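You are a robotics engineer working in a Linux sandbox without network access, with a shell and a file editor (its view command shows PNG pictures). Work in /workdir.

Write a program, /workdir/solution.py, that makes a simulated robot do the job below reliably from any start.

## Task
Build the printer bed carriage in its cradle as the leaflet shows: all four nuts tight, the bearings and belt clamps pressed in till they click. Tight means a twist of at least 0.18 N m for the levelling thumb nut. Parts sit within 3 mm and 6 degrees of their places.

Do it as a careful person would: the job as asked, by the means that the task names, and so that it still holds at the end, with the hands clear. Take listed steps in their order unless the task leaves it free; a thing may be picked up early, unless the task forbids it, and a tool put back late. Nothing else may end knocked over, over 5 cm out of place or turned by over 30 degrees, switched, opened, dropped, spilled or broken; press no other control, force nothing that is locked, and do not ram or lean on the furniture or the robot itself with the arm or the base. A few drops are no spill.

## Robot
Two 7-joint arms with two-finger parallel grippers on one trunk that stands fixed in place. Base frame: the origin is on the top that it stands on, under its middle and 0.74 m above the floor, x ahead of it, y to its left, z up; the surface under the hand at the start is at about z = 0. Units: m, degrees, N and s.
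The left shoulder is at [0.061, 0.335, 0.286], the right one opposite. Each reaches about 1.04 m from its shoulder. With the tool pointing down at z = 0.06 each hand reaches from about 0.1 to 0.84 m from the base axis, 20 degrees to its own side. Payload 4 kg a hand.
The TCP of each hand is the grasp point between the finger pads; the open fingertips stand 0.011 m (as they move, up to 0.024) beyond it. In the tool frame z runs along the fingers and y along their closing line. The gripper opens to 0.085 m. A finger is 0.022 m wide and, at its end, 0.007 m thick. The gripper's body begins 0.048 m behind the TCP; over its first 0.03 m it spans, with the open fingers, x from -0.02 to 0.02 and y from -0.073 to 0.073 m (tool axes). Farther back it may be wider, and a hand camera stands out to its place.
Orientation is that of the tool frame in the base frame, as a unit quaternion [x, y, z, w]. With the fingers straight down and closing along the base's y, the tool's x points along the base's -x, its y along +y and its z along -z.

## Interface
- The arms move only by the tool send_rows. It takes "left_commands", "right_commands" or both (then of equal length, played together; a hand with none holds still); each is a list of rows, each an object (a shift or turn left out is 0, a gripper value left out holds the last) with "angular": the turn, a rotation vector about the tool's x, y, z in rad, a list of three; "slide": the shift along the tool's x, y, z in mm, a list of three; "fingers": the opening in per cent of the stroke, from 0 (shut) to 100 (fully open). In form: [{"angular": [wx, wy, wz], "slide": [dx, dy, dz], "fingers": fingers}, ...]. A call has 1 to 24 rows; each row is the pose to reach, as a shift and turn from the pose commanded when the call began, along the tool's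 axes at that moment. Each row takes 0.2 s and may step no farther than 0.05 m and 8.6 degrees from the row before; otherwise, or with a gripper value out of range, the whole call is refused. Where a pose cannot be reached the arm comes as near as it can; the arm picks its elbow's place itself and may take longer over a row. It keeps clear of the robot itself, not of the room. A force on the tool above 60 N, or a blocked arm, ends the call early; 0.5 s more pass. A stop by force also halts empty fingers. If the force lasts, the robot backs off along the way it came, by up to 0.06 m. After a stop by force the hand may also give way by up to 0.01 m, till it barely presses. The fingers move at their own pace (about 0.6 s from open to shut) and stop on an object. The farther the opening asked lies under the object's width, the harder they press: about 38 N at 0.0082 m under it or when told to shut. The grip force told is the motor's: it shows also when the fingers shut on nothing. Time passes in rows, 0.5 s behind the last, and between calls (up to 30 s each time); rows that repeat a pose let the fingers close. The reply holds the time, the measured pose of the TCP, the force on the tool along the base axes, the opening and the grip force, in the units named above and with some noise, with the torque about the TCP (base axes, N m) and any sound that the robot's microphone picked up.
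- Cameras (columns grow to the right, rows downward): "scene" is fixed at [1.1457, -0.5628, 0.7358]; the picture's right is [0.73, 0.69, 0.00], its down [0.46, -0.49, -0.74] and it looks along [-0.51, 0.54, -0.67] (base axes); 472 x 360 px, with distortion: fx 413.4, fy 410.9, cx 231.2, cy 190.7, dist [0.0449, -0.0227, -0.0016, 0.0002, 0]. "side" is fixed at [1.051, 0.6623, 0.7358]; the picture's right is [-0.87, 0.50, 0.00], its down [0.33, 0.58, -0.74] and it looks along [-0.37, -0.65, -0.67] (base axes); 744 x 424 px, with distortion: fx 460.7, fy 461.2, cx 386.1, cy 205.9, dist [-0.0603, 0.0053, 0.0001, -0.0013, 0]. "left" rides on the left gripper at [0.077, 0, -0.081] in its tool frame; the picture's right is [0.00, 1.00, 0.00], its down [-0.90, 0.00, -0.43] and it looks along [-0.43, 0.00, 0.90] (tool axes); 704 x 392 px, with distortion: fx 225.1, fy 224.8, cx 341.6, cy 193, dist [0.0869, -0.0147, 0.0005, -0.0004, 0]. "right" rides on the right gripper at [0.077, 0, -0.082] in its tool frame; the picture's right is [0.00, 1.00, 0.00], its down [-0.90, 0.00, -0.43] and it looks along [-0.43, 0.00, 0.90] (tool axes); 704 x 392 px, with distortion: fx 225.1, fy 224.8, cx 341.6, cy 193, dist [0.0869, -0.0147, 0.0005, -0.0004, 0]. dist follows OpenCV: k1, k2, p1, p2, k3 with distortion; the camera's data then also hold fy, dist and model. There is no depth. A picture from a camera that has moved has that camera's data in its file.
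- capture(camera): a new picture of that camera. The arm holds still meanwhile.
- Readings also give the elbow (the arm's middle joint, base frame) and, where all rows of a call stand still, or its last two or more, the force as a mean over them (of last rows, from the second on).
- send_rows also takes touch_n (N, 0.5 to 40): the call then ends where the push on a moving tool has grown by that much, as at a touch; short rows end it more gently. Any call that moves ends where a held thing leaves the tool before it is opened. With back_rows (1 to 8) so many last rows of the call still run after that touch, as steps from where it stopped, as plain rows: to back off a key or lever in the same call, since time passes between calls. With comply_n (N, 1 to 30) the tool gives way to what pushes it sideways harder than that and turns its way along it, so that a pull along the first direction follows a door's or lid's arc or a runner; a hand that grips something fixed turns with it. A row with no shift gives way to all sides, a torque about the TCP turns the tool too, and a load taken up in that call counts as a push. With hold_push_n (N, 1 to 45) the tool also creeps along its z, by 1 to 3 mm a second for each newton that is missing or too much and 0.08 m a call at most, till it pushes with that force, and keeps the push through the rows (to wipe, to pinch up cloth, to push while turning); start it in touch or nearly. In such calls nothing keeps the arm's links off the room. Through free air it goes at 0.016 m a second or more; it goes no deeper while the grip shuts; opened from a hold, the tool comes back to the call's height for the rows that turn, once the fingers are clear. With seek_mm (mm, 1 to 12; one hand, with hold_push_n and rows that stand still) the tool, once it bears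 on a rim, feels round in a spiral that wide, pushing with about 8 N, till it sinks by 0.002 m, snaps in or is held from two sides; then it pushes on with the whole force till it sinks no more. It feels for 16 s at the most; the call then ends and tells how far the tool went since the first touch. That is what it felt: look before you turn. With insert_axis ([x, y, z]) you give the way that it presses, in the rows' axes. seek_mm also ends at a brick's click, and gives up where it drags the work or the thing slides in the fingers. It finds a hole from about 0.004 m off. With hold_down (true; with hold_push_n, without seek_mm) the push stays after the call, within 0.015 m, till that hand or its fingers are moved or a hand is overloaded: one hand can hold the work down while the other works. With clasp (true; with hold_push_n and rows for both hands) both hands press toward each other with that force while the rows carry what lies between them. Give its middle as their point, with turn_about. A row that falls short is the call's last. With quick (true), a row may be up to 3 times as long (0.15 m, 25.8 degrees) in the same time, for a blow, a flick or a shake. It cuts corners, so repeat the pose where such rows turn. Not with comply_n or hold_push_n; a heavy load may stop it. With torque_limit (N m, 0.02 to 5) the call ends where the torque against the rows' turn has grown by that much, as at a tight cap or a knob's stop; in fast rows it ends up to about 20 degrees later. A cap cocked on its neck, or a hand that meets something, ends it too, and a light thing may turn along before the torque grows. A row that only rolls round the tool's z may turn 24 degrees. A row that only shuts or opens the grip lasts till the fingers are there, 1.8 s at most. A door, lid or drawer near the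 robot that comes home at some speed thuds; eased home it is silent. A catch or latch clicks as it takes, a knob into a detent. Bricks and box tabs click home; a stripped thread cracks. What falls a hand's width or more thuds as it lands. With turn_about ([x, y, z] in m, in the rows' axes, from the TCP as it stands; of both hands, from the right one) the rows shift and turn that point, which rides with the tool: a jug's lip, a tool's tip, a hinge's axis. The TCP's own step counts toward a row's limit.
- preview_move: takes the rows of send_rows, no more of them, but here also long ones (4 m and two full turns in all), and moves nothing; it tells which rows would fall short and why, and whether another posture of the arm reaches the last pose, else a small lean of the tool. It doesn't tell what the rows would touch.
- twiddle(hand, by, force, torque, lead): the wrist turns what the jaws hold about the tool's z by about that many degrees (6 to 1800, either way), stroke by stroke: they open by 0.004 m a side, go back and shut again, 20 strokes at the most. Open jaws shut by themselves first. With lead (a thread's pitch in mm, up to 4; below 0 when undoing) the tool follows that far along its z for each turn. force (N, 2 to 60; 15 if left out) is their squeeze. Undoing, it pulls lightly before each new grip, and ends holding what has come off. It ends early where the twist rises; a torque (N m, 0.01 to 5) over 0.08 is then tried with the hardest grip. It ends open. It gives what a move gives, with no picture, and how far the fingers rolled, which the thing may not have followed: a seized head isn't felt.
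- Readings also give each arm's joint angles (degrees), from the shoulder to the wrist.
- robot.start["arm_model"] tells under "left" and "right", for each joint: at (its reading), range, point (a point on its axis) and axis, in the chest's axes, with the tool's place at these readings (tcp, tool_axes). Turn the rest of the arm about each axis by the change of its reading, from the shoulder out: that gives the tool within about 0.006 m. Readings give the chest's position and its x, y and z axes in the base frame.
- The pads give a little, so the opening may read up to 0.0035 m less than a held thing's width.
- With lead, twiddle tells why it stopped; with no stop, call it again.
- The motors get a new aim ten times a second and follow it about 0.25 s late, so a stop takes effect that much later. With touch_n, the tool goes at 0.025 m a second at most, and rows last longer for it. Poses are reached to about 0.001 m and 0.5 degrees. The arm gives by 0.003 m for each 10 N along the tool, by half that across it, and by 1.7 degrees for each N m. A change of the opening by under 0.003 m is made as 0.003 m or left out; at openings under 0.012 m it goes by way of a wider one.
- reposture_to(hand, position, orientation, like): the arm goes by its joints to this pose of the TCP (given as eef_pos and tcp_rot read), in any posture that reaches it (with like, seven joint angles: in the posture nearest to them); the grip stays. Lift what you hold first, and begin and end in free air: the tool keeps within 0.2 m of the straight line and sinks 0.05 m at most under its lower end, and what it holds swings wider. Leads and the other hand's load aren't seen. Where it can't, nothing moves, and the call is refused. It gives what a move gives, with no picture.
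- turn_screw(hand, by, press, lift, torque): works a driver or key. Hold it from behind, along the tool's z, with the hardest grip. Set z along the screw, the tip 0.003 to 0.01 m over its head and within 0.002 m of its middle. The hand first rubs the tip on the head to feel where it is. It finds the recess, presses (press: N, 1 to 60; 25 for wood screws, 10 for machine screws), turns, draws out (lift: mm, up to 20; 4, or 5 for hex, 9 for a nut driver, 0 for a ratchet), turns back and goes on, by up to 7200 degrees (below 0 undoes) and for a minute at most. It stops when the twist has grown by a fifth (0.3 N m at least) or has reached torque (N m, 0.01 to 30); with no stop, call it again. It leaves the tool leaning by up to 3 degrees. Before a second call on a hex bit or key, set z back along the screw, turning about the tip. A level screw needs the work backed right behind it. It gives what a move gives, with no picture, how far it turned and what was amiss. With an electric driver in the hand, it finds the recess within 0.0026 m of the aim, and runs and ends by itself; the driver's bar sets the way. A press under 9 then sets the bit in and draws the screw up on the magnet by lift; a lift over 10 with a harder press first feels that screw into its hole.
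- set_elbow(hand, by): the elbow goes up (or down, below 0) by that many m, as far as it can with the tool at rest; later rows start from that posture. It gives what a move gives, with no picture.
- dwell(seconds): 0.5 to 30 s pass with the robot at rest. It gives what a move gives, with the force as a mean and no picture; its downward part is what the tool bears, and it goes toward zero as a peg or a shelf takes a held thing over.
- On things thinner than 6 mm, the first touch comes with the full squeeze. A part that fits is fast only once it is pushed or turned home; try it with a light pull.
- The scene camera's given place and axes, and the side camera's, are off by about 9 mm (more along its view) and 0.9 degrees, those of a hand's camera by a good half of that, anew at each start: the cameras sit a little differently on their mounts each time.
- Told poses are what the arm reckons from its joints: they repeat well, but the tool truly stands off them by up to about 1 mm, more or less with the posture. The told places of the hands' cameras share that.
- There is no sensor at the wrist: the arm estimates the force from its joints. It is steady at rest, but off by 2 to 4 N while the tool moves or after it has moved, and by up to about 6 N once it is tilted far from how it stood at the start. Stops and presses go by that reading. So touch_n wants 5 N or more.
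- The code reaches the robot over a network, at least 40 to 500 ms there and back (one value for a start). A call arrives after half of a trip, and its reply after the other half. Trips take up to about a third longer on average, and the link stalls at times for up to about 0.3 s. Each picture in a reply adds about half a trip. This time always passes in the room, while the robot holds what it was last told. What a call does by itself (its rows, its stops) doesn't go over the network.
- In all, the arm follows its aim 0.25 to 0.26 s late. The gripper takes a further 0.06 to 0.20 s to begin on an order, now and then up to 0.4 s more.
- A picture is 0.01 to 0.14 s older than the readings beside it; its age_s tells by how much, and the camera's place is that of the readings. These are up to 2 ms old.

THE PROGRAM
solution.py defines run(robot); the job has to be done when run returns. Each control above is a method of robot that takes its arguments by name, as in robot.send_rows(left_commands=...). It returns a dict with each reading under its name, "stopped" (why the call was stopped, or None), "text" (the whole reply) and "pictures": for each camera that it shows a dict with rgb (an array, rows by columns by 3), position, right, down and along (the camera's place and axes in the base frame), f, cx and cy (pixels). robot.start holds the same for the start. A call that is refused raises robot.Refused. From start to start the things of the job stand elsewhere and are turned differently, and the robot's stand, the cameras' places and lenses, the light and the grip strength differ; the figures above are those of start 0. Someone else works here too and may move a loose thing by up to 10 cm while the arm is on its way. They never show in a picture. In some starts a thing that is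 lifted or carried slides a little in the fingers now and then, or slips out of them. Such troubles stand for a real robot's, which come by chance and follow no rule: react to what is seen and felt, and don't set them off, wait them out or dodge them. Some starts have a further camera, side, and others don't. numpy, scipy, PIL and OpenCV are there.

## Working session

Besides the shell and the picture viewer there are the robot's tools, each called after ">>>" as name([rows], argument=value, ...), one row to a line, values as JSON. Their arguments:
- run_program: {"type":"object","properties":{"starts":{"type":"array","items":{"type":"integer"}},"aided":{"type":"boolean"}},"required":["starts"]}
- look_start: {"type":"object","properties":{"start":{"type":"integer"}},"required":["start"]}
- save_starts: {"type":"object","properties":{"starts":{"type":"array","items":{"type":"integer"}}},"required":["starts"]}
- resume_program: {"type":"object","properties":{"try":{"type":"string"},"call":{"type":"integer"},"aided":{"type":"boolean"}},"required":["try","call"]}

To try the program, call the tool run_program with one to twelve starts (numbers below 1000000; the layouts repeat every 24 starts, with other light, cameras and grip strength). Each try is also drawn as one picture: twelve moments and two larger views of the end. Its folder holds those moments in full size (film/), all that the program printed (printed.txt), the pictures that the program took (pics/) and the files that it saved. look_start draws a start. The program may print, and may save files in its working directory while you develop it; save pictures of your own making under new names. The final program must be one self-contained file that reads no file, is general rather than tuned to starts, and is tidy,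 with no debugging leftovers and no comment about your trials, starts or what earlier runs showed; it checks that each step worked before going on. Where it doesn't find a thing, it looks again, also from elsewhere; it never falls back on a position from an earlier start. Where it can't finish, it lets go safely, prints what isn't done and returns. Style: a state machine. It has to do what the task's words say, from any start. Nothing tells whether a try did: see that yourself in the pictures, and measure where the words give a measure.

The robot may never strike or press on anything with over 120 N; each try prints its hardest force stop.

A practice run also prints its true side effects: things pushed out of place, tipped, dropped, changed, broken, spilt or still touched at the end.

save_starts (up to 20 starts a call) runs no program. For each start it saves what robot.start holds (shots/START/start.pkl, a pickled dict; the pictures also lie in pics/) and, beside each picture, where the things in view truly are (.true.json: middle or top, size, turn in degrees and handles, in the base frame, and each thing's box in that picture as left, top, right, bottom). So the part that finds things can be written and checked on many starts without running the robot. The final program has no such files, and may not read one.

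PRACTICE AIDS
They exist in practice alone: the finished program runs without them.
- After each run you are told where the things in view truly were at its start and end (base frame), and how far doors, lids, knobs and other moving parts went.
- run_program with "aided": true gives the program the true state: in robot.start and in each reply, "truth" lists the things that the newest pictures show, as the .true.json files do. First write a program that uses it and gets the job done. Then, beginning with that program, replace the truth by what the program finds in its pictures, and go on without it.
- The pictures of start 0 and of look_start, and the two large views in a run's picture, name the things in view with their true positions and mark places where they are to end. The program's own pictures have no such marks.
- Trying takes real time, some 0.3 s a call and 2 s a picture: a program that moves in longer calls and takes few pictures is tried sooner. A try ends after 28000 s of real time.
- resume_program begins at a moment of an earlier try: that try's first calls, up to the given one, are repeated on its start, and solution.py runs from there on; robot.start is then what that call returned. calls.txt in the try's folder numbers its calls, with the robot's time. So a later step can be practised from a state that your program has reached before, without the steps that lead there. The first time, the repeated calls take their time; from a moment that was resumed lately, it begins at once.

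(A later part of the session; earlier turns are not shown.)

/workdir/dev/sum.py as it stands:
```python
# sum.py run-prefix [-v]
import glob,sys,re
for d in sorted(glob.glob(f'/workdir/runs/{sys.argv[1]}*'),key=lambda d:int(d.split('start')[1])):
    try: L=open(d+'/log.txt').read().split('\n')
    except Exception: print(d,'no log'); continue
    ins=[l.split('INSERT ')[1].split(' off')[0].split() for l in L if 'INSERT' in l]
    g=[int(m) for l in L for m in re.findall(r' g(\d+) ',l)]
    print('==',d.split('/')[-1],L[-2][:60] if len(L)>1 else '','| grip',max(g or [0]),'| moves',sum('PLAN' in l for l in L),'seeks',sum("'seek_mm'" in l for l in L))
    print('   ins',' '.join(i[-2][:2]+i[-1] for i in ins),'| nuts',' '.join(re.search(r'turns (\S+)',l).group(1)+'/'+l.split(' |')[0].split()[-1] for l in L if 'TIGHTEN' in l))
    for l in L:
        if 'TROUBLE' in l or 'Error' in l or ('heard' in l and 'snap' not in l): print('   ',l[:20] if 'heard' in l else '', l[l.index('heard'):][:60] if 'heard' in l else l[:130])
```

>>> run_program(starts=[165,166,167,168,169,170,171,172,173,174,175,176], aided=true)

```text
start 165: the program ran to its end; ended at 3022 s after 1322 calls; force stops 0; side effects: bc bearing0 on the floor; picture: runs/033_start165/film.png
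truly, at the start (base frame, m): heated bed middle [0.718, -0.383, 0.017], turned 85.0 degrees; levelling spring middle [0.443, -0.188, 0.01], turned 89.0 degrees; levelling spring middle [0.551, -0.105, 0.01], turned 173.0 degrees; levelling spring middle [0.711, -0.149, 0.01], turned -84.0 degrees; levelling spring middle [0.52, -0.287, 0.01], turned -127.0 degrees; carriage plate middle [0.761, 0.293, 0.009], turned 82.0 degrees; levelling thumb nut middle [0.612, 0.226, 0.007], turned 71.0 degrees; levelling thumb nut middle [0.507, 0.15, 0.007], turned 167.0 degrees; levelling thumb nut middle [0.631, 0.163, 0.007], turned 16.0 degrees; levelling thumb nut middle [0.711, 0.458, 0.007], turned 176.0 degrees; linear bearing middle [0.784, 0.046, 0.017], turned 70.0 degrees; belt clamp middle [0.616, 0.474, 0.008], turned 58.0 degrees; linear bearing middle [0.676, -0.226, 0.008], turned -81.0 degrees; belt clamp middle [0.629, 0.342, 0.008], turned 156.0 degrees; leaflet middle [0.319, 0.049, 0.133], turned 91.0 degrees; bearing rest middle [0.505, -0.195, 0.006], turned 90.0 degrees
truly, at the end (base frame, m): heated bed middle [0.69, 0.02, 0.027], turned 89.0 degrees; levelling spring middle [0.625, -0.064, 0.023], turned 134.0 degrees; levelling spring middle [0.628, 0.105, 0.023], turned 80.0 degrees; carriage plate middle [0.69, 0.02, 0.042], turned 89.0 degrees; levelling thumb nut middle [0.628, 0.106, 0.043], turned -15.0 degrees; levelling thumb nut middle [0.754, 0.104, 0.043], turned -131.0 degrees; levelling thumb nut middle [0.752, -0.066, 0.043], turned -58.0 degrees; levelling thumb nut middle [0.626, -0.064, 0.043], turned 176.0 degrees; linear bearing middle [1.035, 0.011, -0.732], turned -62.0 degrees; belt clamp middle [0.616, 0.474, 0.008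], turned 58.0 degrees; linear bearing middle [0.646, 0.021, 0.048], turned -91.0 degrees; belt clamp middle [0.629, 0.342, 0.008], turned 156.0 degrees; bearing rest middle [0.505, -0.195, 0.006], turned 90.0 degrees; small stock carton middle [0.26, 0.66, 0.045], turned 87.0 degrees; small stock carton middle [0.26, 0.42, 0.045], turned 90.0 degrees
too many

start 166: the program ran to its end; ended at 2164 s after 1049 calls; force stops 0; side effects: none; picture: runs/033_start166/film.png
truly, at the start (base frame, m): heated bed middle [0.711, -0.228, 0.017], turned 97.0 degrees; levelling spring middle [0.39, -0.013, 0.01], turned -36.0 degrees; levelling spring middle [0.532, -0.334, 0.01], turned -51.0 degrees; levelling spring middle [0.58, -0.307, 0.01], turned -62.0 degrees; levelling spring middle [0.389, 0.108, 0.01], turned 58.0 degrees; carriage plate middle [0.712, 0.354, 0.009], turned -85.0 degrees; levelling thumb nut middle [0.434, -0.016, 0.007], turned 87.0 degrees; levelling thumb nut middle [0.404, 0.342, 0.007], turned 58.0 degrees; levelling thumb nut middle [0.563, 0.196, 0.007], turned 40.0 degrees; levelling thumb nut middle [0.451, 0.127, 0.007], turned -177.0 degrees; linear bearing middle [0.58, -0.148, 0.008], turned -135.0 degrees; belt clamp middle [0.51, -0.026, 0.008], turned 35.0 degrees; linear bearing middle [0.382, -0.181, 0.012], turned 7.0 degrees; belt clamp middle [0.597, 0.4, 0.008], turned 5.0 degrees; leaflet middle [0.244, -0.005, 0.133], turned 89.0 degrees; bearing rest middle [0.436, -0.151, 0.006], turned 96.0 degrees
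truly, at the end (base frame, m): heated bed middle [0.64, 0.02, 0.027], turned 89.0 degrees; levelling spring middle [0.579, 0.105, 0.023], turned -144.0 degrees; levelling spring middle [0.703, -0.066, 0.023], turned -167.0 degrees; levelling spring middle [0.576, -0.065, 0.023], turned -126.0 degrees; levelling spring middle [0.704, 0.105, 0.023], turned 149.0 degrees; carriage plate middle [0.641, 0.02, 0.042], turned -91.0 degrees; levelling thumb nut middle [0.702, -0.066, 0.043], turned -4.0 degrees; levelling thumb nut middle [0.576, -0.065, 0.043], turned 73.0 degrees; levelling thumb nut middle [0.578, 0.105, 0.043], turned -50.0 degrees; levelling thumb nut middle [0.704, 0.104, 0.043], turned 106.0 degrees; linear bearing middle [0.597, 0.02, 0.048], turned -91.0 degrees; belt clamp middle [0.641, -0.003, 0.047], turned 89.0 degrees; linear bearing middle [0.685, 0.019, 0.048], turned -91.0 degrees; belt clamp middle [0.641, 0.043, 0.047], turned -91.0 degrees; small stock carton middle [0.21, 0.66, 0.045], turned 87.0 degrees; small stock carton middle [0.21, 0.42, 0.045], turned 90.0 degrees
The bed carriage is built.

start 167: the program ran to its end; ended at 1920 s after 847 calls; force stops 0; side effects: none; picture: runs/033_start167/film.png
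truly, at the start (base frame, m): heated bed middle [0.701, -0.28, 0.017], turned 18.0 degrees; levelling spring middle [0.635, -0.486, 0.01], turned 61.0 degrees; levelling spring middle [0.53, -0.247, 0.01], turned -26.0 degrees; levelling spring middle [0.756, 0.077, 0.01], turned 175.0 degrees; levelling spring middle [0.531, -0.166, 0.01], turned 171.0 degrees; carriage plate middle [0.701, 0.286, 0.009], turned 104.0 degrees; levelling thumb nut middle [0.465, 0.345, 0.007], turned -123.0 degrees; levelling thumb nut middle [0.516, 0.126, 0.007], turned 91.0 degrees; levelling thumb nut middle [0.494, 0.054, 0.007], turned 22.0 degrees; levelling thumb nut middle [0.392, 0.193, 0.007], turned -62.0 degrees; linear bearing middle [0.454, -0.064, 0.008], turned -117.0 degrees; belt clamp middle [0.654, 0.105, 0.008], turned -60.0 degrees; linear bearing middle [0.538, -0.3, 0.008], turned 20.0 degrees; belt clamp middle [0.529, -0.05, 0.008], turned 10.0 degrees; leaflet middle [0.288, -0.122, 0.133], turned 86.0 degrees; bearing rest middle [0.455, -0.245, 0.006], turned 90.0 degrees
truly, at the end (base frame, m): heated bed middle [0.64, -0.03, 0.027], turned 91.0 degrees; levelling spring middle [0.704, -0.114, 0.023], turned -57.0 degrees; levelling spring middle [0.578, -0.116, 0.023], turned -103.0 degrees; levelling spring middle [0.703, 0.055, 0.023], turned 125.0 degrees; levelling spring middle [0.577, 0.054, 0.023], turned 83.0 degrees; carriage plate middle [0.64, -0.03, 0.042], turned 90.0 degrees; levelling thumb nut middle [0.465, 0.345, 0.007], turned -123.0 degrees; levelling thumb nut middle [0.516, 0.125, 0.007], turned 88.0 degrees; levelling thumb nut middle [0.704, -0.115, 0.043], turned -43.0 degrees; levelling thumb nut middle [0.392, 0.194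, 0.007], turned -59.0 degrees; linear bearing middle [0.454, -0.064, 0.008], turned -117.0 degrees; belt clamp middle [0.654, 0.105, 0.008], turned -60.0 degrees; linear bearing middle [0.538, -0.3, 0.008], turned 20.0 degrees; belt clamp middle [0.529, -0.05, 0.008], turned 10.0 degrees; small stock carton middle [0.21, 0.37, 0.045], turned 90.0 degrees; back strap middle [0.631, 0.629, 0.009], turned 178.0 degrees
too many

start 168: the program ran to its end; ended at 2420 s after 1152 calls; force stops 0; side effects: none; picture: runs/033_start168/film.png
truly, at the start (base frame, m): heated bed middle [0.745, -0.249, 0.017], turned 92.0 degrees; levelling spring middle [0.621, -0.111, 0.01], turned -41.0 degrees; levelling spring middle [0.575, 0.116, 0.01], turned -86.0 degrees; levelling spring middle [0.595, -0.251, 0.01], turned 16.0 degrees; levelling spring middle [0.542, -0.29, 0.01], turned -25.0 degrees; carriage plate middle [0.687, 0.358, 0.009], turned 1.0 degrees; levelling thumb nut middle [0.493, 0.234, 0.007], turned 101.0 degrees; levelling thumb nut middle [0.474, 0.076, 0.007], turned 55.0 degrees; levelling thumb nut middle [0.498, 0.39, 0.007], turned -35.0 degrees; levelling thumb nut middle [0.517, 0.164, 0.007], turned 167.0 degrees; linear bearing middle [0.472, -0.034, 0.008], turned 153.0 degrees; belt clamp middle [0.839, 0.19, 0.008], turned 72.0 degrees; linear bearing middle [0.491, -0.374, 0.008], turned 101.0 degrees; belt clamp middle [0.565, -0.025, 0.008], turned -10.0 degrees; leaflet middle [0.288, 0.066, 0.133], turned 91.0 degrees; bearing rest middle [0.505, -0.145, 0.006], turned 90.0 degrees
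truly, at the end (base frame, m): heated bed middle [0.69, 0.07, 0.027], turned 89.0 degrees; levelling spring middle [0.626, -0.015, 0.023], turned -101.0 degrees; levelling spring middle [0.628, 0.155, 0.023], turned -178.0 degrees; levelling spring middle [0.752, -0.015, 0.023], turned -29.0 degrees; levelling spring middle [0.755, 0.154, 0.023], turned -40.0 degrees; carriage plate middle [0.691, 0.07, 0.042], turned -91.0 degrees; levelling thumb nut middle [0.754, 0.154, 0.043], turned -179.0 degrees; levelling thumb nut middle [0.752, -0.016, 0.043], turned -29.0 degrees; levelling thumb nut middle [0.626, -0.014, 0.043], turned 165.0 degrees; levelling thumb nut middle [0.628, 0.156, 0.043], turned 131.0 degrees; linear bearing middle [0.735, 0.069, 0.048], turned -91.0 degrees; belt clamp middle [0.691, 0.093, 0.047], turned 89.0 degrees; linear bearing middle [0.647, 0.07, 0.048], turned -91.0 degrees; belt clamp middle [0.69, 0.047, 0.047], turned 89.0 degrees; small stock carton middle [0.26, 0.47, 0.045], turned 90.0 degrees; small stock carton middle [0.26, 0.71, 0.045], turned 87.0 degrees
The bed carriage is built.

start 169: the program ran to its end; ended at 2551 s after 1190 calls; force stops 0; side effects: none; picture: runs/033_start169/film.png
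truly, at the start (base frame, m): heated bed middle [0.749, -0.397, 0.017], turned -1.0 degrees; levelling spring middle [0.525, -0.349, 0.01], turned 124.0 degrees; levelling spring middle [0.624, -0.308, 0.01], turned 102.0 degrees; levelling spring middle [0.449, -0.33, 0.01], turned 16.0 degrees; levelling spring middle [0.732, -0.532, 0.01], turned -65.0 degrees; carriage plate middle [0.819, 0.166, 0.009], turned 90.0 degrees; levelling thumb nut middle [0.604, -0.142, 0.007], turned 63.0 degrees; levelling thumb nut middle [0.689, 0.094, 0.007], turned -45.0 degrees; levelling thumb nut middle [0.56, -0.047, 0.007], turned 29.0 degrees; levelling thumb nut middle [0.691, 0.344, 0.007], turned 138.0 degrees; linear bearing middle [0.54, -0.119, 0.008], turned 161.0 degrees; belt clamp middle [0.47, -0.15, 0.008], turned 128.0 degrees; linear bearing middle [0.689, -0.142, 0.018], turned 142.0 degrees; belt clamp middle [0.676, 0.174, 0.008], turned -43.0 degrees; bearing rest middle [0.555, -0.295, 0.006], turned 90.0 degrees; leaflet middle [0.334, -0.075, 0.133], turned 90.0 degrees
truly, at the end (base frame, m): heated bed middle [0.74, -0.08, 0.027], turned 89.0 degrees; levelling spring middle [0.679, 0.006, 0.023], turned 47.0 degrees; levelling spring middle [0.677, -0.164, 0.023], turned 26.0 degrees; levelling spring middle [0.803, -0.166, 0.023], turned -27.0 degrees; carriage plate middle [0.741, -0.08, 0.042], turned 89.0 degrees; levelling thumb nut middle [0.802, -0.166, 0.043], turned -8.0 degrees; levelling thumb nut middle [0.678, 0.005, 0.043], turned -71.0 degrees; levelling thumb nut middle [0.804, 0.004, 0.043], turned 59.0 degrees; levelling thumb nut middle [0.676, -0.165, 0.043], turned 68.0 degrees; linear bearing middle [0.697, -0.08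, 0.048], turned -91.0 degrees; belt clamp middle [0.741, -0.103, 0.047], turned 89.0 degrees; linear bearing middle [0.785, -0.081, 0.048], turned 89.0 degrees; belt clamp middle [0.741, -0.057, 0.047], turned 89.0 degrees; small stock carton middle [0.31, 0.56, 0.045], turned 87.0 degrees; small stock carton middle [0.31, 0.32, 0.045], turned 90.0 degrees; tapered face pane middle [0.618, 0.726, 0.08], turned 86.0 degrees
The bed carriage is built.

start 170: the program ran to its end; ended at 2261 s after 1073 calls; force stops 0; side effects: none; picture: runs/033_start170/film.png
truly, at the start (base frame, m): heated bed middle [0.686, -0.161, 0.017], turned 92.0 degrees; levelling spring middle [0.58, -0.115, 0.01], turned 68.0 degrees; levelling spring middle [0.371, -0.213, 0.01], turned 155.0 degrees; levelling spring middle [0.543, -0.146, 0.01], turned 163.0 degrees; levelling spring middle [0.523, -0.015, 0.01], turned 179.0 degrees; carriage plate middle [0.709, 0.357, 0.009], turned -6.0 degrees; levelling thumb nut middle [0.553, 0.249, 0.007], turned -105.0 degrees; levelling thumb nut middle [0.663, 0.221, 0.007], turned -166.0 degrees; levelling thumb nut middle [0.513, 0.386, 0.007], turned -123.0 degrees; levelling thumb nut middle [0.452, 0.451, 0.007], turned 102.0 degrees; linear bearing middle [0.487, 0.275, 0.008], turned -166.0 degrees; belt clamp middle [0.714, 0.209, 0.008], turned 64.0 degrees; linear bearing middle [0.488, 0.17, 0.008], turned 46.0 degrees; belt clamp middle [0.549, 0.448, 0.008], turned -47.0 degrees; bearing rest middle [0.455, -0.145, 0.006], turned 90.0 degrees; leaflet middle [0.265, 0.083, 0.133], turned 86.0 degrees
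truly, at the end (base frame, m): heated bed middle [0.64, 0.07, 0.027], turned 89.0 degrees; levelling spring middle [0.575, -0.014, 0.023], turned -26.0 degrees; levelling spring middle [0.701, -0.016, 0.023], turned 100.0 degrees; levelling spring middle [0.704, 0.154, 0.023], turned -158.0 degrees; levelling spring middle [0.578, 0.156, 0.023], turned 89.0 degrees; carriage plate middle [0.64, 0.07, 0.042], turned 89.0 degrees; levelling thumb nut middle [0.578, 0.156, 0.043], turned -160.0 degrees; levelling thumb nut middle [0.702, -0.016, 0.043], turned -132.0 degrees; levelling thumb nut middle [0.704, 0.154, 0.043], turned -89.0 degrees; levelling thumb nut middle [0.576, -0.014, 0.043], turned 103.0 degrees; linear bearing middle [0.684, 0.07, 0.048], turned 89.0 degrees; belt clamp middle [0.64, 0.047, 0.047], turned -91.0 degrees; linear bearing middle [0.596, 0.071, 0.048], turned -91.0 degrees; belt clamp middle [0.641, 0.093, 0.047], turned 89.0 degrees; small stock carton middle [0.21, 0.47, 0.045], turned 90.0 degrees; small stock carton middle [0.21, 0.71, 0.045], turned 87.0 degrees
The bed carriage is built.

start 171: the program ran to its end; ended at 2453 s after 1153 calls; force stops 0; side effects: none; picture: runs/033_start171/film.png
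truly, at the start (base frame, m): heated bed middle [0.762, -0.301, 0.017], turned 99.0 degrees; levelling spring middle [0.499, -0.328, 0.01], turned -110.0 degrees; levelling spring middle [0.747, -0.162, 0.01], turned -67.0 degrees; levelling spring middle [0.533, -0.013, 0.01], turned 179.0 degrees; levelling spring middle [0.584, 0.035, 0.01], turned 130.0 degrees; carriage plate middle [0.722, 0.193, 0.009], turned -7.0 degrees; levelling thumb nut middle [0.465, -0.11, 0.007], turned 132.0 degrees; levelling thumb nut middle [0.806, 0.002, 0.007], turned 175.0 degrees; levelling thumb nut middle [0.487, -0.002, 0.007], turned 95.0 degrees; levelling thumb nut middle [0.792, 0.343, 0.007], turned -63.0 degrees; linear bearing middle [0.604, -0.305, 0.008], turned 104.0 degrees; belt clamp middle [0.515, 0.218, 0.008], turned -78.0 degrees; linear bearing middle [0.575, -0.121, 0.008], turned 91.0 degrees; belt clamp middle [0.447, 0.347, 0.008], turned -88.0 degrees; leaflet middle [0.292, -0.027, 0.133], turned 89.0 degrees; bearing rest middle [0.505, -0.245, 0.006], turned 90.0 degrees
truly, at the end (base frame, m): heated bed middle [0.691, -0.03, 0.027], turned 90.0 degrees; levelling spring middle [0.755, 0.055, 0.023], turned -94.0 degrees; levelling spring middle [0.754, -0.115, 0.023], turned -174.0 degrees; levelling spring middle [0.628, -0.116, 0.023], turned 73.0 degrees; levelling spring middle [0.628, 0.055, 0.023], turned 100.0 degrees; carriage plate middle [0.691, -0.03, 0.042], turned 90.0 degrees; levelling thumb nut middle [0.628, -0.115, 0.043], turned 47.0 degrees; levelling thumb nut middle [0.754, -0.115, 0.043], turned -179.0 degrees; levelling thumb nut middle [0.628, 0.055, 0.043], turned -3.0 degrees; levelling thumb nut middle [0.754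, 0.055, 0.043], turned -133.0 degrees; linear bearing middle [0.735, -0.03, 0.048], turned -90.0 degrees; belt clamp middle [0.691, -0.053, 0.047], turned -90.0 degrees; linear bearing middle [0.647, -0.03, 0.048], turned 90.0 degrees; belt clamp middle [0.691, -0.007, 0.047], turned -91.0 degrees; small stock carton middle [0.26, 0.61, 0.045], turned 87.0 degrees; small stock carton middle [0.26, 0.37, 0.045], turned 90.0 degrees
The bed carriage is built.

start 172: the program ran to its end; ended at 2366 s after 1166 calls; force stops 0; side effects: none; picture: runs/033_start172/film.png
truly, at the start (base frame, m): heated bed middle [0.782, -0.268, 0.017], turned 91.0 degrees; levelling spring middle [0.663, -0.301, 0.01], turned 173.0 degrees; levelling spring middle [0.646, -0.339, 0.01], turned 139.0 degrees; levelling spring middle [0.587, 0.04, 0.01], turned -173.0 degrees; levelling spring middle [0.561, 0.125, 0.01], turned -142.0 degrees; carriage plate middle [0.776, 0.22, 0.009], turned 73.0 degrees; levelling thumb nut middle [0.611, 0.291, 0.007], turned 121.0 degrees; levelling thumb nut middle [0.504, 0.213, 0.007], turned -160.0 degrees; levelling thumb nut middle [0.518, 0.049, 0.007], turned 111.0 degrees; levelling thumb nut middle [0.58, 0.229, 0.007], turned -164.0 degrees; linear bearing middle [0.554, -0.01, 0.008], turned 87.0 degrees; belt clamp middle [0.468, 0.353, 0.008], turned -130.0 degrees; linear bearing middle [0.538, -0.153, 0.008], turned -19.0 degrees; belt clamp middle [0.645, 0.182, 0.008], turned -157.0 degrees; leaflet middle [0.346, -0.073, 0.133], turned 87.0 degrees; bearing rest middle [0.555, -0.245, 0.006], turned 90.0 degrees
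truly, at the end (base frame, m): heated bed middle [0.74, -0.03, 0.027], turned 89.0 degrees; levelling spring middle [0.677, -0.115, 0.023], turned 52.0 degrees; levelling spring middle [0.803, -0.116, 0.023], turned 64.0 degrees; levelling spring middle [0.679, 0.055, 0.023], turned 139.0 degrees; levelling spring middle [0.805, 0.054, 0.023], turned 144.0 degrees; carriage plate middle [0.741, -0.031, 0.042], turned 89.0 degrees; levelling thumb nut middle [0.804, 0.054, 0.043], turned 121.0 degrees; levelling thumb nut middle [0.676, -0.114, 0.043], turned 85.0 degrees; levelling thumb nut middle [0.802, -0.116, 0.043], turned 127.0 degrees; levelling thumb nut middle [0.678, 0.056, 0.043], turned 93.0 degrees; linear bearing middle [0.697, -0.03, 0.048], turned 89.0 degrees; belt clamp middle [0.741, -0.008, 0.047], turned -91.0 degrees; linear bearing middle [0.785, -0.031, 0.048], turned -91.0 degrees; belt clamp middle [0.741, -0.054, 0.047], turned 89.0 degrees; small stock carton middle [0.31, 0.61, 0.045], turned 87.0 degrees; small stock carton middle [0.31, 0.37, 0.045], turned 90.0 degrees
The bed carriage is built.

start 173: the program ran to its end; ended at 2767 s after 1262 calls; force stops 0; side effects: none; picture: runs/033_start173/film.png
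truly, at the start (base frame, m): heated bed middle [0.764, -0.263, 0.017], turned -15.0 degrees; levelling spring middle [0.55, -0.013, 0.01], turned -81.0 degrees; levelling spring middle [0.567, -0.18, 0.01], turned -28.0 degrees; levelling spring middle [0.616, -0.18, 0.01], turned 70.0 degrees; levelling spring middle [0.684, -0.434, 0.01], turned 9.0 degrees; carriage plate middle [0.72, 0.32, 0.009], turned 92.0 degrees; levelling thumb nut middle [0.587, 0.335, 0.007], turned 155.0 degrees; levelling thumb nut middle [0.555, 0.054, 0.007], turned 14.0 degrees; levelling thumb nut middle [0.448, 0.226, 0.007], turned -4.0 degrees; levelling thumb nut middle [0.483, 0.281, 0.007], turned -93.0 degrees; linear bearing middle [0.743, -0.013, 0.018], turned -173.0 degrees; belt clamp middle [0.642, 0.177, 0.008], turned 166.0 degrees; linear bearing middle [0.527, -0.31, 0.008], turned -178.0 degrees; belt clamp middle [0.725, 0.132, 0.008], turned 168.0 degrees; leaflet middle [0.39, -0.073, 0.133], turned 89.0 degrees; bearing rest middle [0.555, -0.245, 0.006], turned 90.0 degrees
truly, at the end (base frame, m): heated bed middle [0.74, -0.03, 0.027], turned -91.0 degrees; levelling spring middle [0.803, -0.116, 0.023], turned 174.0 degrees; levelling spring middle [0.678, 0.056, 0.023], turned -75.0 degrees; levelling spring middle [0.677, -0.115, 0.023], turned -6.0 degrees; levelling spring middle [0.805, 0.054, 0.023], turned 97.0 degrees; carriage plate middle [0.741, -0.031, 0.042], turned 89.0 degrees; levelling thumb nut middle [0.804, 0.054, 0.043], turned 159.0 degrees; levelling thumb nut middle [0.802, -0.116, 0.043], turned -73.0 degrees; levelling thumb nut middle [0.678, 0.055, 0.043], turned -102.0 degrees; levelling thumb nut middle [0.676, -0.115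, 0.043], turned -11.0 degrees; linear bearing middle [0.697, -0.03, 0.048], turned -91.0 degrees; belt clamp middle [0.741, -0.008, 0.047], turned -90.0 degrees; linear bearing middle [0.785, -0.031, 0.048], turned 89.0 degrees; belt clamp middle [0.741, -0.054, 0.047], turned 89.0 degrees; small stock carton middle [0.31, 0.61, 0.045], turned 87.0 degrees; small stock carton middle [0.31, 0.37, 0.045], turned 90.0 degrees
The bed carriage is built.

start 174: the program ran to its end; ended at 2609 s after 1280 calls; force stops 0; side effects: none; picture: runs/033_start174/film.png
truly, at the start (base frame, m): heated bed middle [0.709, -0.235, 0.017], turned -74.0 degrees; levelling spring middle [0.527, -0.005, 0.01], turned -104.0 degrees; levelling spring middle [0.541, -0.344, 0.01], turned -17.0 degrees; levelling spring middle [0.562, -0.13, 0.01], turned 104.0 degrees; levelling spring middle [0.826, 0.019, 0.01], turned -42.0 degrees; carriage plate middle [0.663, 0.359, 0.009], turned 67.0 degrees; levelling thumb nut middle [0.53, 0.185, 0.007], turned -73.0 degrees; levelling thumb nut middle [0.771, 0.171, 0.007], turned -45.0 degrees; levelling thumb nut middle [0.441, 0.43, 0.007], turned -106.0 degrees; levelling thumb nut middle [0.485, 0.115, 0.007], turned -118.0 degrees; linear bearing middle [0.679, 0.035, 0.018], turned -116.0 degrees; belt clamp middle [0.476, 0.217, 0.008], turned 8.0 degrees; linear bearing middle [0.477, -0.025, 0.008], turned -168.0 degrees; belt clamp middle [0.515, 0.347, 0.008], turned 4.0 degrees; bearing rest middle [0.505, -0.195, 0.006], turned 90.0 degrees; leaflet middle [0.303, 0.006, 0.133], turned 88.0 degrees
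truly, at the end (base frame, m): heated bed middle [0.689, 0.019, 0.027], turned -90.0 degrees; levelling spring middle [0.627, 0.105, 0.023], turned 166.0 degrees; levelling spring middle [0.753, 0.103, 0.023], turned -17.0 degrees; levelling spring middle [0.627, -0.067, 0.023], turned 44.0 degrees; levelling spring middle [0.753, -0.067, 0.023], turned -101.0 degrees; carriage plate middle [0.69, 0.019, 0.042], turned 90.0 degrees; levelling thumb nut middle [0.626, 0.104, 0.043], turned -143.0 degrees; levelling thumb nut middle [0.752, -0.066, 0.043], turned 20.0 degrees; levelling thumb nut middle [0.626, -0.066, 0.043], turned -145.0 degrees; levelling thumb nut middle [0.752, 0.104, 0.043], turned 170.0 degrees; linear bearing middle [0.734, 0.018, 0.048], turned 90.0 degrees; belt clamp middle [0.69, -0.004, 0.047], turned -90.0 degrees; linear bearing middle [0.646, 0.019, 0.048], turned 90.0 degrees; belt clamp middle [0.69, 0.042, 0.047], turned 90.0 degrees; small stock carton middle [0.26, 0.66, 0.045], turned 87.0 degrees; small stock carton middle [0.26, 0.42, 0.045], turned 90.0 degrees
The bed carriage is built.

start 175: the program ran to its end; ended at 2254 s after 1146 calls; force stops 0; side effects: none; picture: runs/033_start175/film.png
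truly, at the start (base frame, m): heated bed middle [0.331, -0.945, 0.017], turned 129.0 degrees; levelling spring middle [0.084, -0.903, 0.01], turned -117.0 degrees; levelling spring middle [0.061, -0.565, 0.01], turned 77.0 degrees; levelling spring middle [0.265, -0.744, 0.01], turned -19.0 degrees; levelling spring middle [0.173, -0.743, 0.01], turned 169.0 degrees; carriage plate middle [0.335, -0.322, 0.009], turned -99.0 degrees; levelling thumb nut middle [0.186, -0.375, 0.007], turned -93.0 degrees; levelling thumb nut middle [0.121, -0.219, 0.007], turned -25.0 degrees; levelling thumb nut middle [0.259, -0.153, 0.007], turned 145.0 degrees; levelling thumb nut middle [0.151, -0.104, 0.007], turned -162.0 degrees; linear bearing middle [0.292, -0.685, 0.017], turned 111.0 degrees; belt clamp middle [0.411, -0.572, 0.008], turned 1.0 degrees; linear bearing middle [0.165, -0.868, 0.008], turned -108.0 degrees; belt clamp middle [0.11, -0.47, 0.008], turned -84.0 degrees; leaflet middle [-0.09, -0.696, 0.133], turned 86.0 degrees; bearing rest middle [0.105, -0.795, 0.006], turned 90.0 degrees
truly, at the end (base frame, m): heated bed middle [0.29, -0.579, 0.027], turned 90.0 degrees; levelling spring middle [0.226, -0.494, 0.023], turned -165.0 degrees; levelling spring middle [0.353, -0.495, 0.023], turned 77.0 degrees; levelling spring middle [0.352, -0.664, 0.023], turned -138.0 degrees; levelling spring middle [0.227, -0.664, 0.023], turned 78.0 degrees; carriage plate middle [0.29, -0.579, 0.042], turned -90.0 degrees; levelling thumb nut middle [0.353, -0.664, 0.043], turned -148.0 degrees; levelling thumb nut middle [0.227, -0.494, 0.043], turned -122.0 degrees; levelling thumb nut middle [0.353, -0.494, 0.043], turned 76.0 degrees; levelling thumb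 nut middle [0.227, -0.664, 0.043], turned 40.0 degrees; linear bearing middle [0.246, -0.579, 0.048], turned 90.0 degrees; belt clamp middle [0.29, -0.602, 0.047], turned -90.0 degrees; linear bearing middle [0.334, -0.579, 0.048], turned -90.0 degrees; belt clamp middle [0.29, -0.556, 0.047], turned -90.0 degrees
The bed carriage is built.

start 176: the program ran to its end; ended at 2256 s after 1104 calls; force stops 0; side effects: none; picture: runs/033_start176/film.png
truly, at the start (base frame, m): heated bed middle [0.637, -0.24, 0.017], turned 20.0 degrees; levelling spring middle [0.688, -0.378, 0.01], turned -65.0 degrees; levelling spring middle [0.458, -0.101, 0.01], turned -175.0 degrees; levelling spring middle [0.491, -0.25, 0.01], turned -165.0 degrees; levelling spring middle [0.318, -0.26, 0.01], turned 100.0 degrees; carriage plate middle [0.618, 0.352, 0.009], turned 82.0 degrees; levelling thumb nut middle [0.407, 0.231, 0.007], turned -93.0 degrees; levelling thumb nut middle [0.524, -0.038, 0.007], turned 67.0 degrees; levelling thumb nut middle [0.516, 0.126, 0.007], turned 17.0 degrees; levelling thumb nut middle [0.506, 0.2, 0.007], turned -68.0 degrees; linear bearing middle [0.406, -0.243, 0.008], turned 138.0 degrees; belt clamp middle [0.4, 0.107, 0.008], turned 74.0 degrees; linear bearing middle [0.437, -0.005, 0.008], turned 110.0 degrees; belt clamp middle [0.753, 0.14, 0.008], turned -28.0 degrees; bearing rest middle [0.455, -0.195, 0.006], turned 90.0 degrees; leaflet middle [0.25, 0.046, 0.133], turned 92.0 degrees
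truly, at the end (base frame, m): heated bed middle [0.64, 0.02, 0.027], turned 89.0 degrees; levelling spring middle [0.701, -0.065, 0.023], turned -93.0 degrees; levelling spring middle [0.579, 0.106, 0.023], turned 85.0 degrees; levelling spring middle [0.576, -0.064, 0.023], turned -151.0 degrees; levelling spring middle [0.704, 0.103, 0.023], turned 12.0 degrees; carriage plate middle [0.64, 0.02, 0.042], turned 89.0 degrees; levelling thumb nut middle [0.576, -0.065, 0.043], turned -58.0 degrees; levelling thumb nut middle [0.702, -0.066, 0.043], turned 86.0 degrees; levelling thumb nut middle [0.578, 0.105, 0.043], turned -53.0 degrees; levelling thumb nut middle [0.704, 0.104, 0.043], turned 25.0 degrees; linear bearing middle [0.684, 0.02, 0.048], turned -91.0 degrees; belt clamp middle [0.641, 0.043, 0.047], turned 89.0 degrees; linear bearing middle [0.596, 0.021, 0.048], turned 89.0 degrees; belt clamp middle [0.64, -0.003, 0.047], turned -90.0 degrees; small stock carton middle [0.21, 0.66, 0.045], turned 87.0 degrees; small stock carton middle [0.21, 0.42, 0.045], turned 90.0 degrees
The bed carriage is built.
```

```bash
cd /workdir; python3 dev/sum.py 033 | grep -v "^   ins" | cut -c1-125; echo; grep "PLAN\|TROUBLE\|STOCK\|TRUE\|INSERT\|INSPECT" runs/033_start167/log.txt | awk -F'[][ ]' '$2>=240' | cut -c1-330 | head -24
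```

```text
== 033_start165 [1322 3022s] END rss 237 cpu 91 | grip 37 | moves 14 seeks 0
     [82 194s] TROUBLE the left arm did not arrive: stopped in row 6 (left hand): the held thing left the tool; the commanded
    [83 195s] send_rows  heard': 'thud, thud'}
     [154 337s] TROUBLE the right arm did not arrive: stopped in row 15 (right hand): the held thing left the tool; the comma
     [1086 2484s] TROUBLE no linear bearing is in sight
     [1145 2618s] TROUBLE no linear bearing is in sight
     [1204 2752s] TROUBLE no linear bearing is in sight
     [1263 2888s] TROUBLE no linear bearing is in sight
     [1322 3022s] TROUBLE no linear bearing is in sight
== 033_start166 [1049 2164s] END rss 233 cpu 46 | grip 35 | moves 17 seeks 1
== 033_start167 [847 1919s] END rss 365 cpu 92 | grip 37 | moves 14 seeks 1
     [265 558s] TROUBLE the right arm did not arrive: stopped in row 11 (right hand): the held thing left the tool; the comma
     [327 700s] TROUBLE the heated bed is not where it should be
     [391 855s] TROUBLE the heated bed is not where it should be
     [459 1021s] TROUBLE the right arm did not arrive: stopped in row 24 (right hand): the held thing left the tool; the comm
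     [732 1676s] TROUBLE the thumb nut does not go on its stud
     [807 1826s] TROUBLE the thumb nut does not go on its stud
     [847 1919s] TROUBLE no hand can turn a nut there
== 033_start168 [1152 2420s] END rss 231 cpu 53 | grip 32 | moves 18 seeks 0
     [809 1757s] TROUBLE the linear bearing is not where it should be
     [910 1968s] TROUBLE the left arm did not arrive: stopped in row 5 (left hand): the held thing left the tool; the command
== 033_start169 [1190 2551s] END rss 239 cpu 46 | grip 37 | moves 18 seeks 1
== 033_start170 [1073 2261s] END rss 244 cpu 48 | grip 43 | moves 18 seeks 0
== 033_start171 [1153 2453s] END rss 228 cpu 48 | grip 30 | moves 19 seeks 1
== 033_start172 [1166 2366s] END rss 225 cpu 54 | grip 35 | moves 18 seeks 0
     [72 154s] TROUBLE the right arm did not arrive: stopped in row 13 (right hand): the held thing left the tool; the comman
== 033_start173 [1262 2767s] END rss 219 cpu 56 | grip 29 | moves 18 seeks 0
     [1007 2218s] TROUBLE the linear bearing is not where it should be
== 033_start174 [1280 2609s] END rss 235 cpu 57 | grip 33 | moves 21 seeks 2
     [1012 2058s] TROUBLE the left arm did not arrive: stopped in row 4 (left hand): the held thing left the tool; the comman
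     [1123 2288s] TROUBLE the left arm did not arrive: it fell short
== 033_start175 [1146 2254s] END rss 197 cpu 52 | grip 29 | moves 22 seeks 0
     [70 149s] TROUBLE something is in the way of the linear bearing
== 033_start176 [1104 2256s] END rss 229 cpu 54 | grip 34 | moves 18 seeks 0
     [904 1899s] TROUBLE the fingers missed the belt clamp

[253 536s] INSPECT levelling spring 0.88 tilt 0 level True mid [ 633.91 -486.18   10.  ] truth ([0.635, -0.486, 0.01], 61.0, 0)
[253 536s] PLAN levelling spring right w12 lean 7 7 from [ 632.34 -486.25   32.83] to [ 702.95 -115.98   45.83] last True 0.7s
[265 558s] TROUBLE the right arm did not arrive: stopped in row 11 (right hand): the held thing left the tool; the commanded pose is now the measured one
[298 632s] STOCK pla(702,284,9/0) res(454,-245,6/0) spr(681,-332,6/90) nut(393,193,6/0) nut(466,344,6/0) nut(494,53,7/0) nut(517,125,7/0) bea(537,-301,7/0) bea(455,-65,7/0) cla(655,103,8/89) cla(530,-51,8/89)
[298 632s] TRUE  bea(454,-64,8/0) bea(538,-300,8/0) bed(640,-31,27/0) car(210,370,45/0) car(210,610,45/0) cla(529,-50,8/90) cla(654,105,8/90) lea(288,-122,133/0) nut(392,193,7/0) nut(465,345,7/0) nut(494,54,7/0) nut(516,126,7/0) pla(701,286,9/0) res(454,-244,6/0) spr(577,-116,23/0) spr(578,54,23/0) spr(681,-331,6/90) spr(704,54,
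[307 663s] INSPECT levelling spring 0.92 tilt 90 level True mid [ 680.57 -331.83    6.  ] truth ([0.681, -0.331, 0.006], 50.0, 90)
[307 663s] PLAN levelling spring right w12 lean -45 45 from [ 667.32 -320.91   27.17] to [ 689.14 -102.07   40.17] last True 1.1s
[327 700s] TROUBLE the heated bed is not where it should be
[367 792s] STOCK pla(702,284,9/0) res(454,-245,6/0) spr(681,-332,6/89) nut(393,192,6/0) nut(466,345,7/0) nut(494,53,7/0) nut(517,125,7/0) bea(537,-301,7/0) bea(456,-65,7/0) cla(655,104,8/90) cla(530,-51,8/89)
[367 792s] TRUE  bea(454,-64,8/0) bea(538,-300,8/0) bed(640,-31,27/0) car(210,370,45/0) car(210,610,45/0) cla(529,-50,8/90) cla(654,105,8/90) lea(288,-122,133/0) nut(392,193,7/0) nut(465,345,7/0) nut(494,54,7/0) nut(516,126,7/0) pla(701,286,9/0) res(454,-244,6/0) spr(577,-116,23/0) spr(578,54,23/0) spr(682,-331,6/90) spr(704,54,
[376 823s] INSPECT levelling spring 0.91 tilt 90 level True mid [ 681.3  -331.52    6.  ] truth ([0.682, -0.331, 0.006], 49.0, 90)
[376 823s] PLAN levelling spring right w12 lean -40 50 from [ 668.91 -321.02   27.92] to [ 688.62 -101.54   39.24] last True 1.1s
[391 855s] TROUBLE the heated bed is not where it should be
[433 950s] STOCK pla(702,284,9/0) res(454,-245,6/0) spr(683,-331,6/90) nut(393,193,6/0) nut(466,344,6/0) nut(517,125,7/0) nut(494,53,7/0) bea(537,-301,8/0) bea(455,-64,7/0) cla(654,103,8/89) cla(530,-51,8/90)
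[433 950s] TRUE  bea(454,-64,8/0) bea(538,-300,8/0) bed(640,-31,27/0) car(210,370,45/0) car(210,610,45/0) cla(529,-50,8/90) cla(654,105,8/90) lea(288,-122,133/0) nut(392,193,7/0) nut(465,345,7/0) nut(494,54,7/0) nut(516,126,7/0) pla(701,286,9/0) res(454,-244,6/0) spr(577,-116,23/0) spr(578,54,23/0) spr(684,-330,6/90) spr(704,54,
[442 980s] INSPECT levelling spring 0.93 tilt 90 level True mid [ 682.92 -330.43    6.  ] truth ([0.684, -0.33, 0.006], 48.0, 90)
[442 980s] PLAN levelling spring right w12 lean 40 -50 from [ 670.75 -319.67   27.92] to [ 698.31 -138.24   39.24] last True 1.3s
[459 1021s] TROUBLE the right arm did not arrive: stopped in row 24 (right hand): the held thing left the tool; the commanded pose is now the measured one
[492 1095s] STOCK pla(702,284,9/0) res(454,-245,6/0) spr(592,-194,6/90) nut(393,193,6/0) nut(466,344,6/0) nut(517,125,7/0) nut(494,54,7/0) bea(537,-301,7/0) bea(455,-66,7/0) cla(655,103,8/89) cla(530,-51,8/89)
[492 1095s] TRUE  bea(454,-64,8/0) bea(538,-300,8/0) bed(640,-31,27/0) car(210,370,45/0) car(210,610,45/0) cla(529,-50,8/90) cla(654,105,8/90) lea(288,-122,133/0) nut(392,193,7/0) nut(465,345,7/0) nut(494,54,7/0) nut(516,126,7/0) pla(701,286,9/0) res(454,-244,6/0) spr(577,-116,23/0) spr(578,54,23/0) spr(593,-193,6/90) spr(704,54
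[501 1126s] INSPECT levelling spring 0.93 tilt 90 level True mid [ 592.1  -193.66    6.  ] truth ([0.593, -0.193, 0.006], 7.0, 90)
[501 1126s] PLAN levelling spring left w12 lean 45 -45 from [ 589.54 -176.68   27.17] to [ 683.59 -122.5    40.17] last True 1.0s
[531 1189s] INSERT levelling spring 0.5 off [0.25 0.26]
[535 1194s] PLAN carriage plate left w67 lean 8 7 from [701.78 283.84  24.23] to [638.95 -31.96  57.23] last True 0.1s
```

```bash
cd /workdir && c=$(grep -m1 TROUBLE runs/033_start165/log.txt | awk -F'[][ ]' '{print $2}'); grep TROUBLE runs/033_start165/log.txt | head -3 | cut -c1-100; awk -F'[][ ]' -v c=$c '$2>=c-14 && $2<=c+2' runs/033_start165/log.txt | grep -v "CHECKPOINT\|\] view" | cut -c1-220; grep "PLAN linear" runs/033_start165/log.txt | cut -c1-200
```

```text
[82 194s] TROUBLE the left arm did not arrive: stopped in row 6 (left hand): the held thing left the
[154 337s] TROUBLE the right arm did not arrive: stopped in row 15 (right hand): the held thing left
[1086 2484s] TROUBLE no linear bearing is in sight
[68 173s] send_rows left 16  [770.6  51.1  86.8] F [ 0.6 -1.8  0.9] T [0.16 0.01 0.08] w53.2 g0  
[69 176s] reposture_to left   [770.1  51.   86.9] F [ 2.1 -1.4  1.2] T [ 0.05  0.21 -0.07] w53.2 g0  
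[71 177s] measure linear bearing sup 0.80 moved (-0.1 0.1 0.0 | 0.0 0.0 1.0) mid [782.91  46.31  17.5 ] yaw -109.7 truth ([0.784, 0.046, 0.017], 70.0, 0)
[72 179s] send_rows left 7 {'touch_n': 12} [778.9  47.9  52.9] F [ 1.3 -2.3  3.2] T [0.28 0.29 0.1 ] w53.2 g0  
[73 181s] send_rows left 2  [779.5  46.9  53.6] F [ 1.4 -1.1  2. ] T [0.15 0.24 0.09] w53.2 g0  
[74 182s] send_rows left 2  [779.9  48.   53.4] F [ 3.9 -1.1  0.8] T [0.21 0.48 0.01] w53.2 g0  
[75 183s] send_rows left 2  [779.8  48.   53.3] F [ 2.8 -1.8  0.4] T [0.23 0.38 0.11] w53.2 g0  
[76 184s] send_rows left 2  [778.7  47.   53.4] F [ 1.2 -2.2  1. ] T [0.28 0.26 0.25] w53.2 g0  
[77 186s] send_rows left 7 {'touch_n': 6} [779.3  47.4  41.7] F [ 0.6 -1.   1. ] T [0.17 0.04 0.15] w53.2 g0  
[78 188s] send_rows left 1  [779.4  47.8  41.7] F [ 3.2 -1.2  2.1] T [0.15 0.59 0.14] w44.9 g36  
[80 190s] sight linear bearing sup 0.91 slip (0.9 0.0 1.7 | -0.6 -4.2 0.6) true-seat (array([ 1.11, -0.6 , -0.48]), 0)
[81 192s] send_rows left 4  [779.  48.  62.] F [-0.5 -0.7  0.8] T [ 0.12 -0.05 -0.15] w44.9 g36  
[82 194s] send_rows left 24  [742.7 -25.8  62.6] F [ 2.5 -0.7  0.6] T [ 0.07  0.31 -0.08] w0.0 g27 stopped in row 6 (left hand): the held thing left the tool; the commanded pose is now the measured one {'stopped in row 6
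[82 194s] TROUBLE the left arm did not arrive: stopped in row 6 (left hand): the held thing left the tool; the commanded pose is now the measured one
[82 194s] STATE recover heated bed
[83 195s] send_rows left 1  [742.5 -26.2  62.6] F [ 2.  -2.5  0.9] T [ 0.29  0.23 -0.01] w53.6 g0  {'heard': 'thud, thud'}
[84 197s] send_rows left 7  [734.6 -21.3 107.7] F [ 0.3 -2.1  2. ] T [0.26 0.04 0.07] w53.6 g0  
[84 197s] STATE survey heated bed
[66 167s] PLAN linear bearing left w45 lean 23 22 from [779.45  47.59  41.38] to [ 430.48 -336.71   31.38] last True 0.4s
[1013 2343s] PLAN linear bearing right w15 lean 8 8 from [ 675.61 -227.81   28.28] to [646.82  17.66  68.28] last True 0.1s
```

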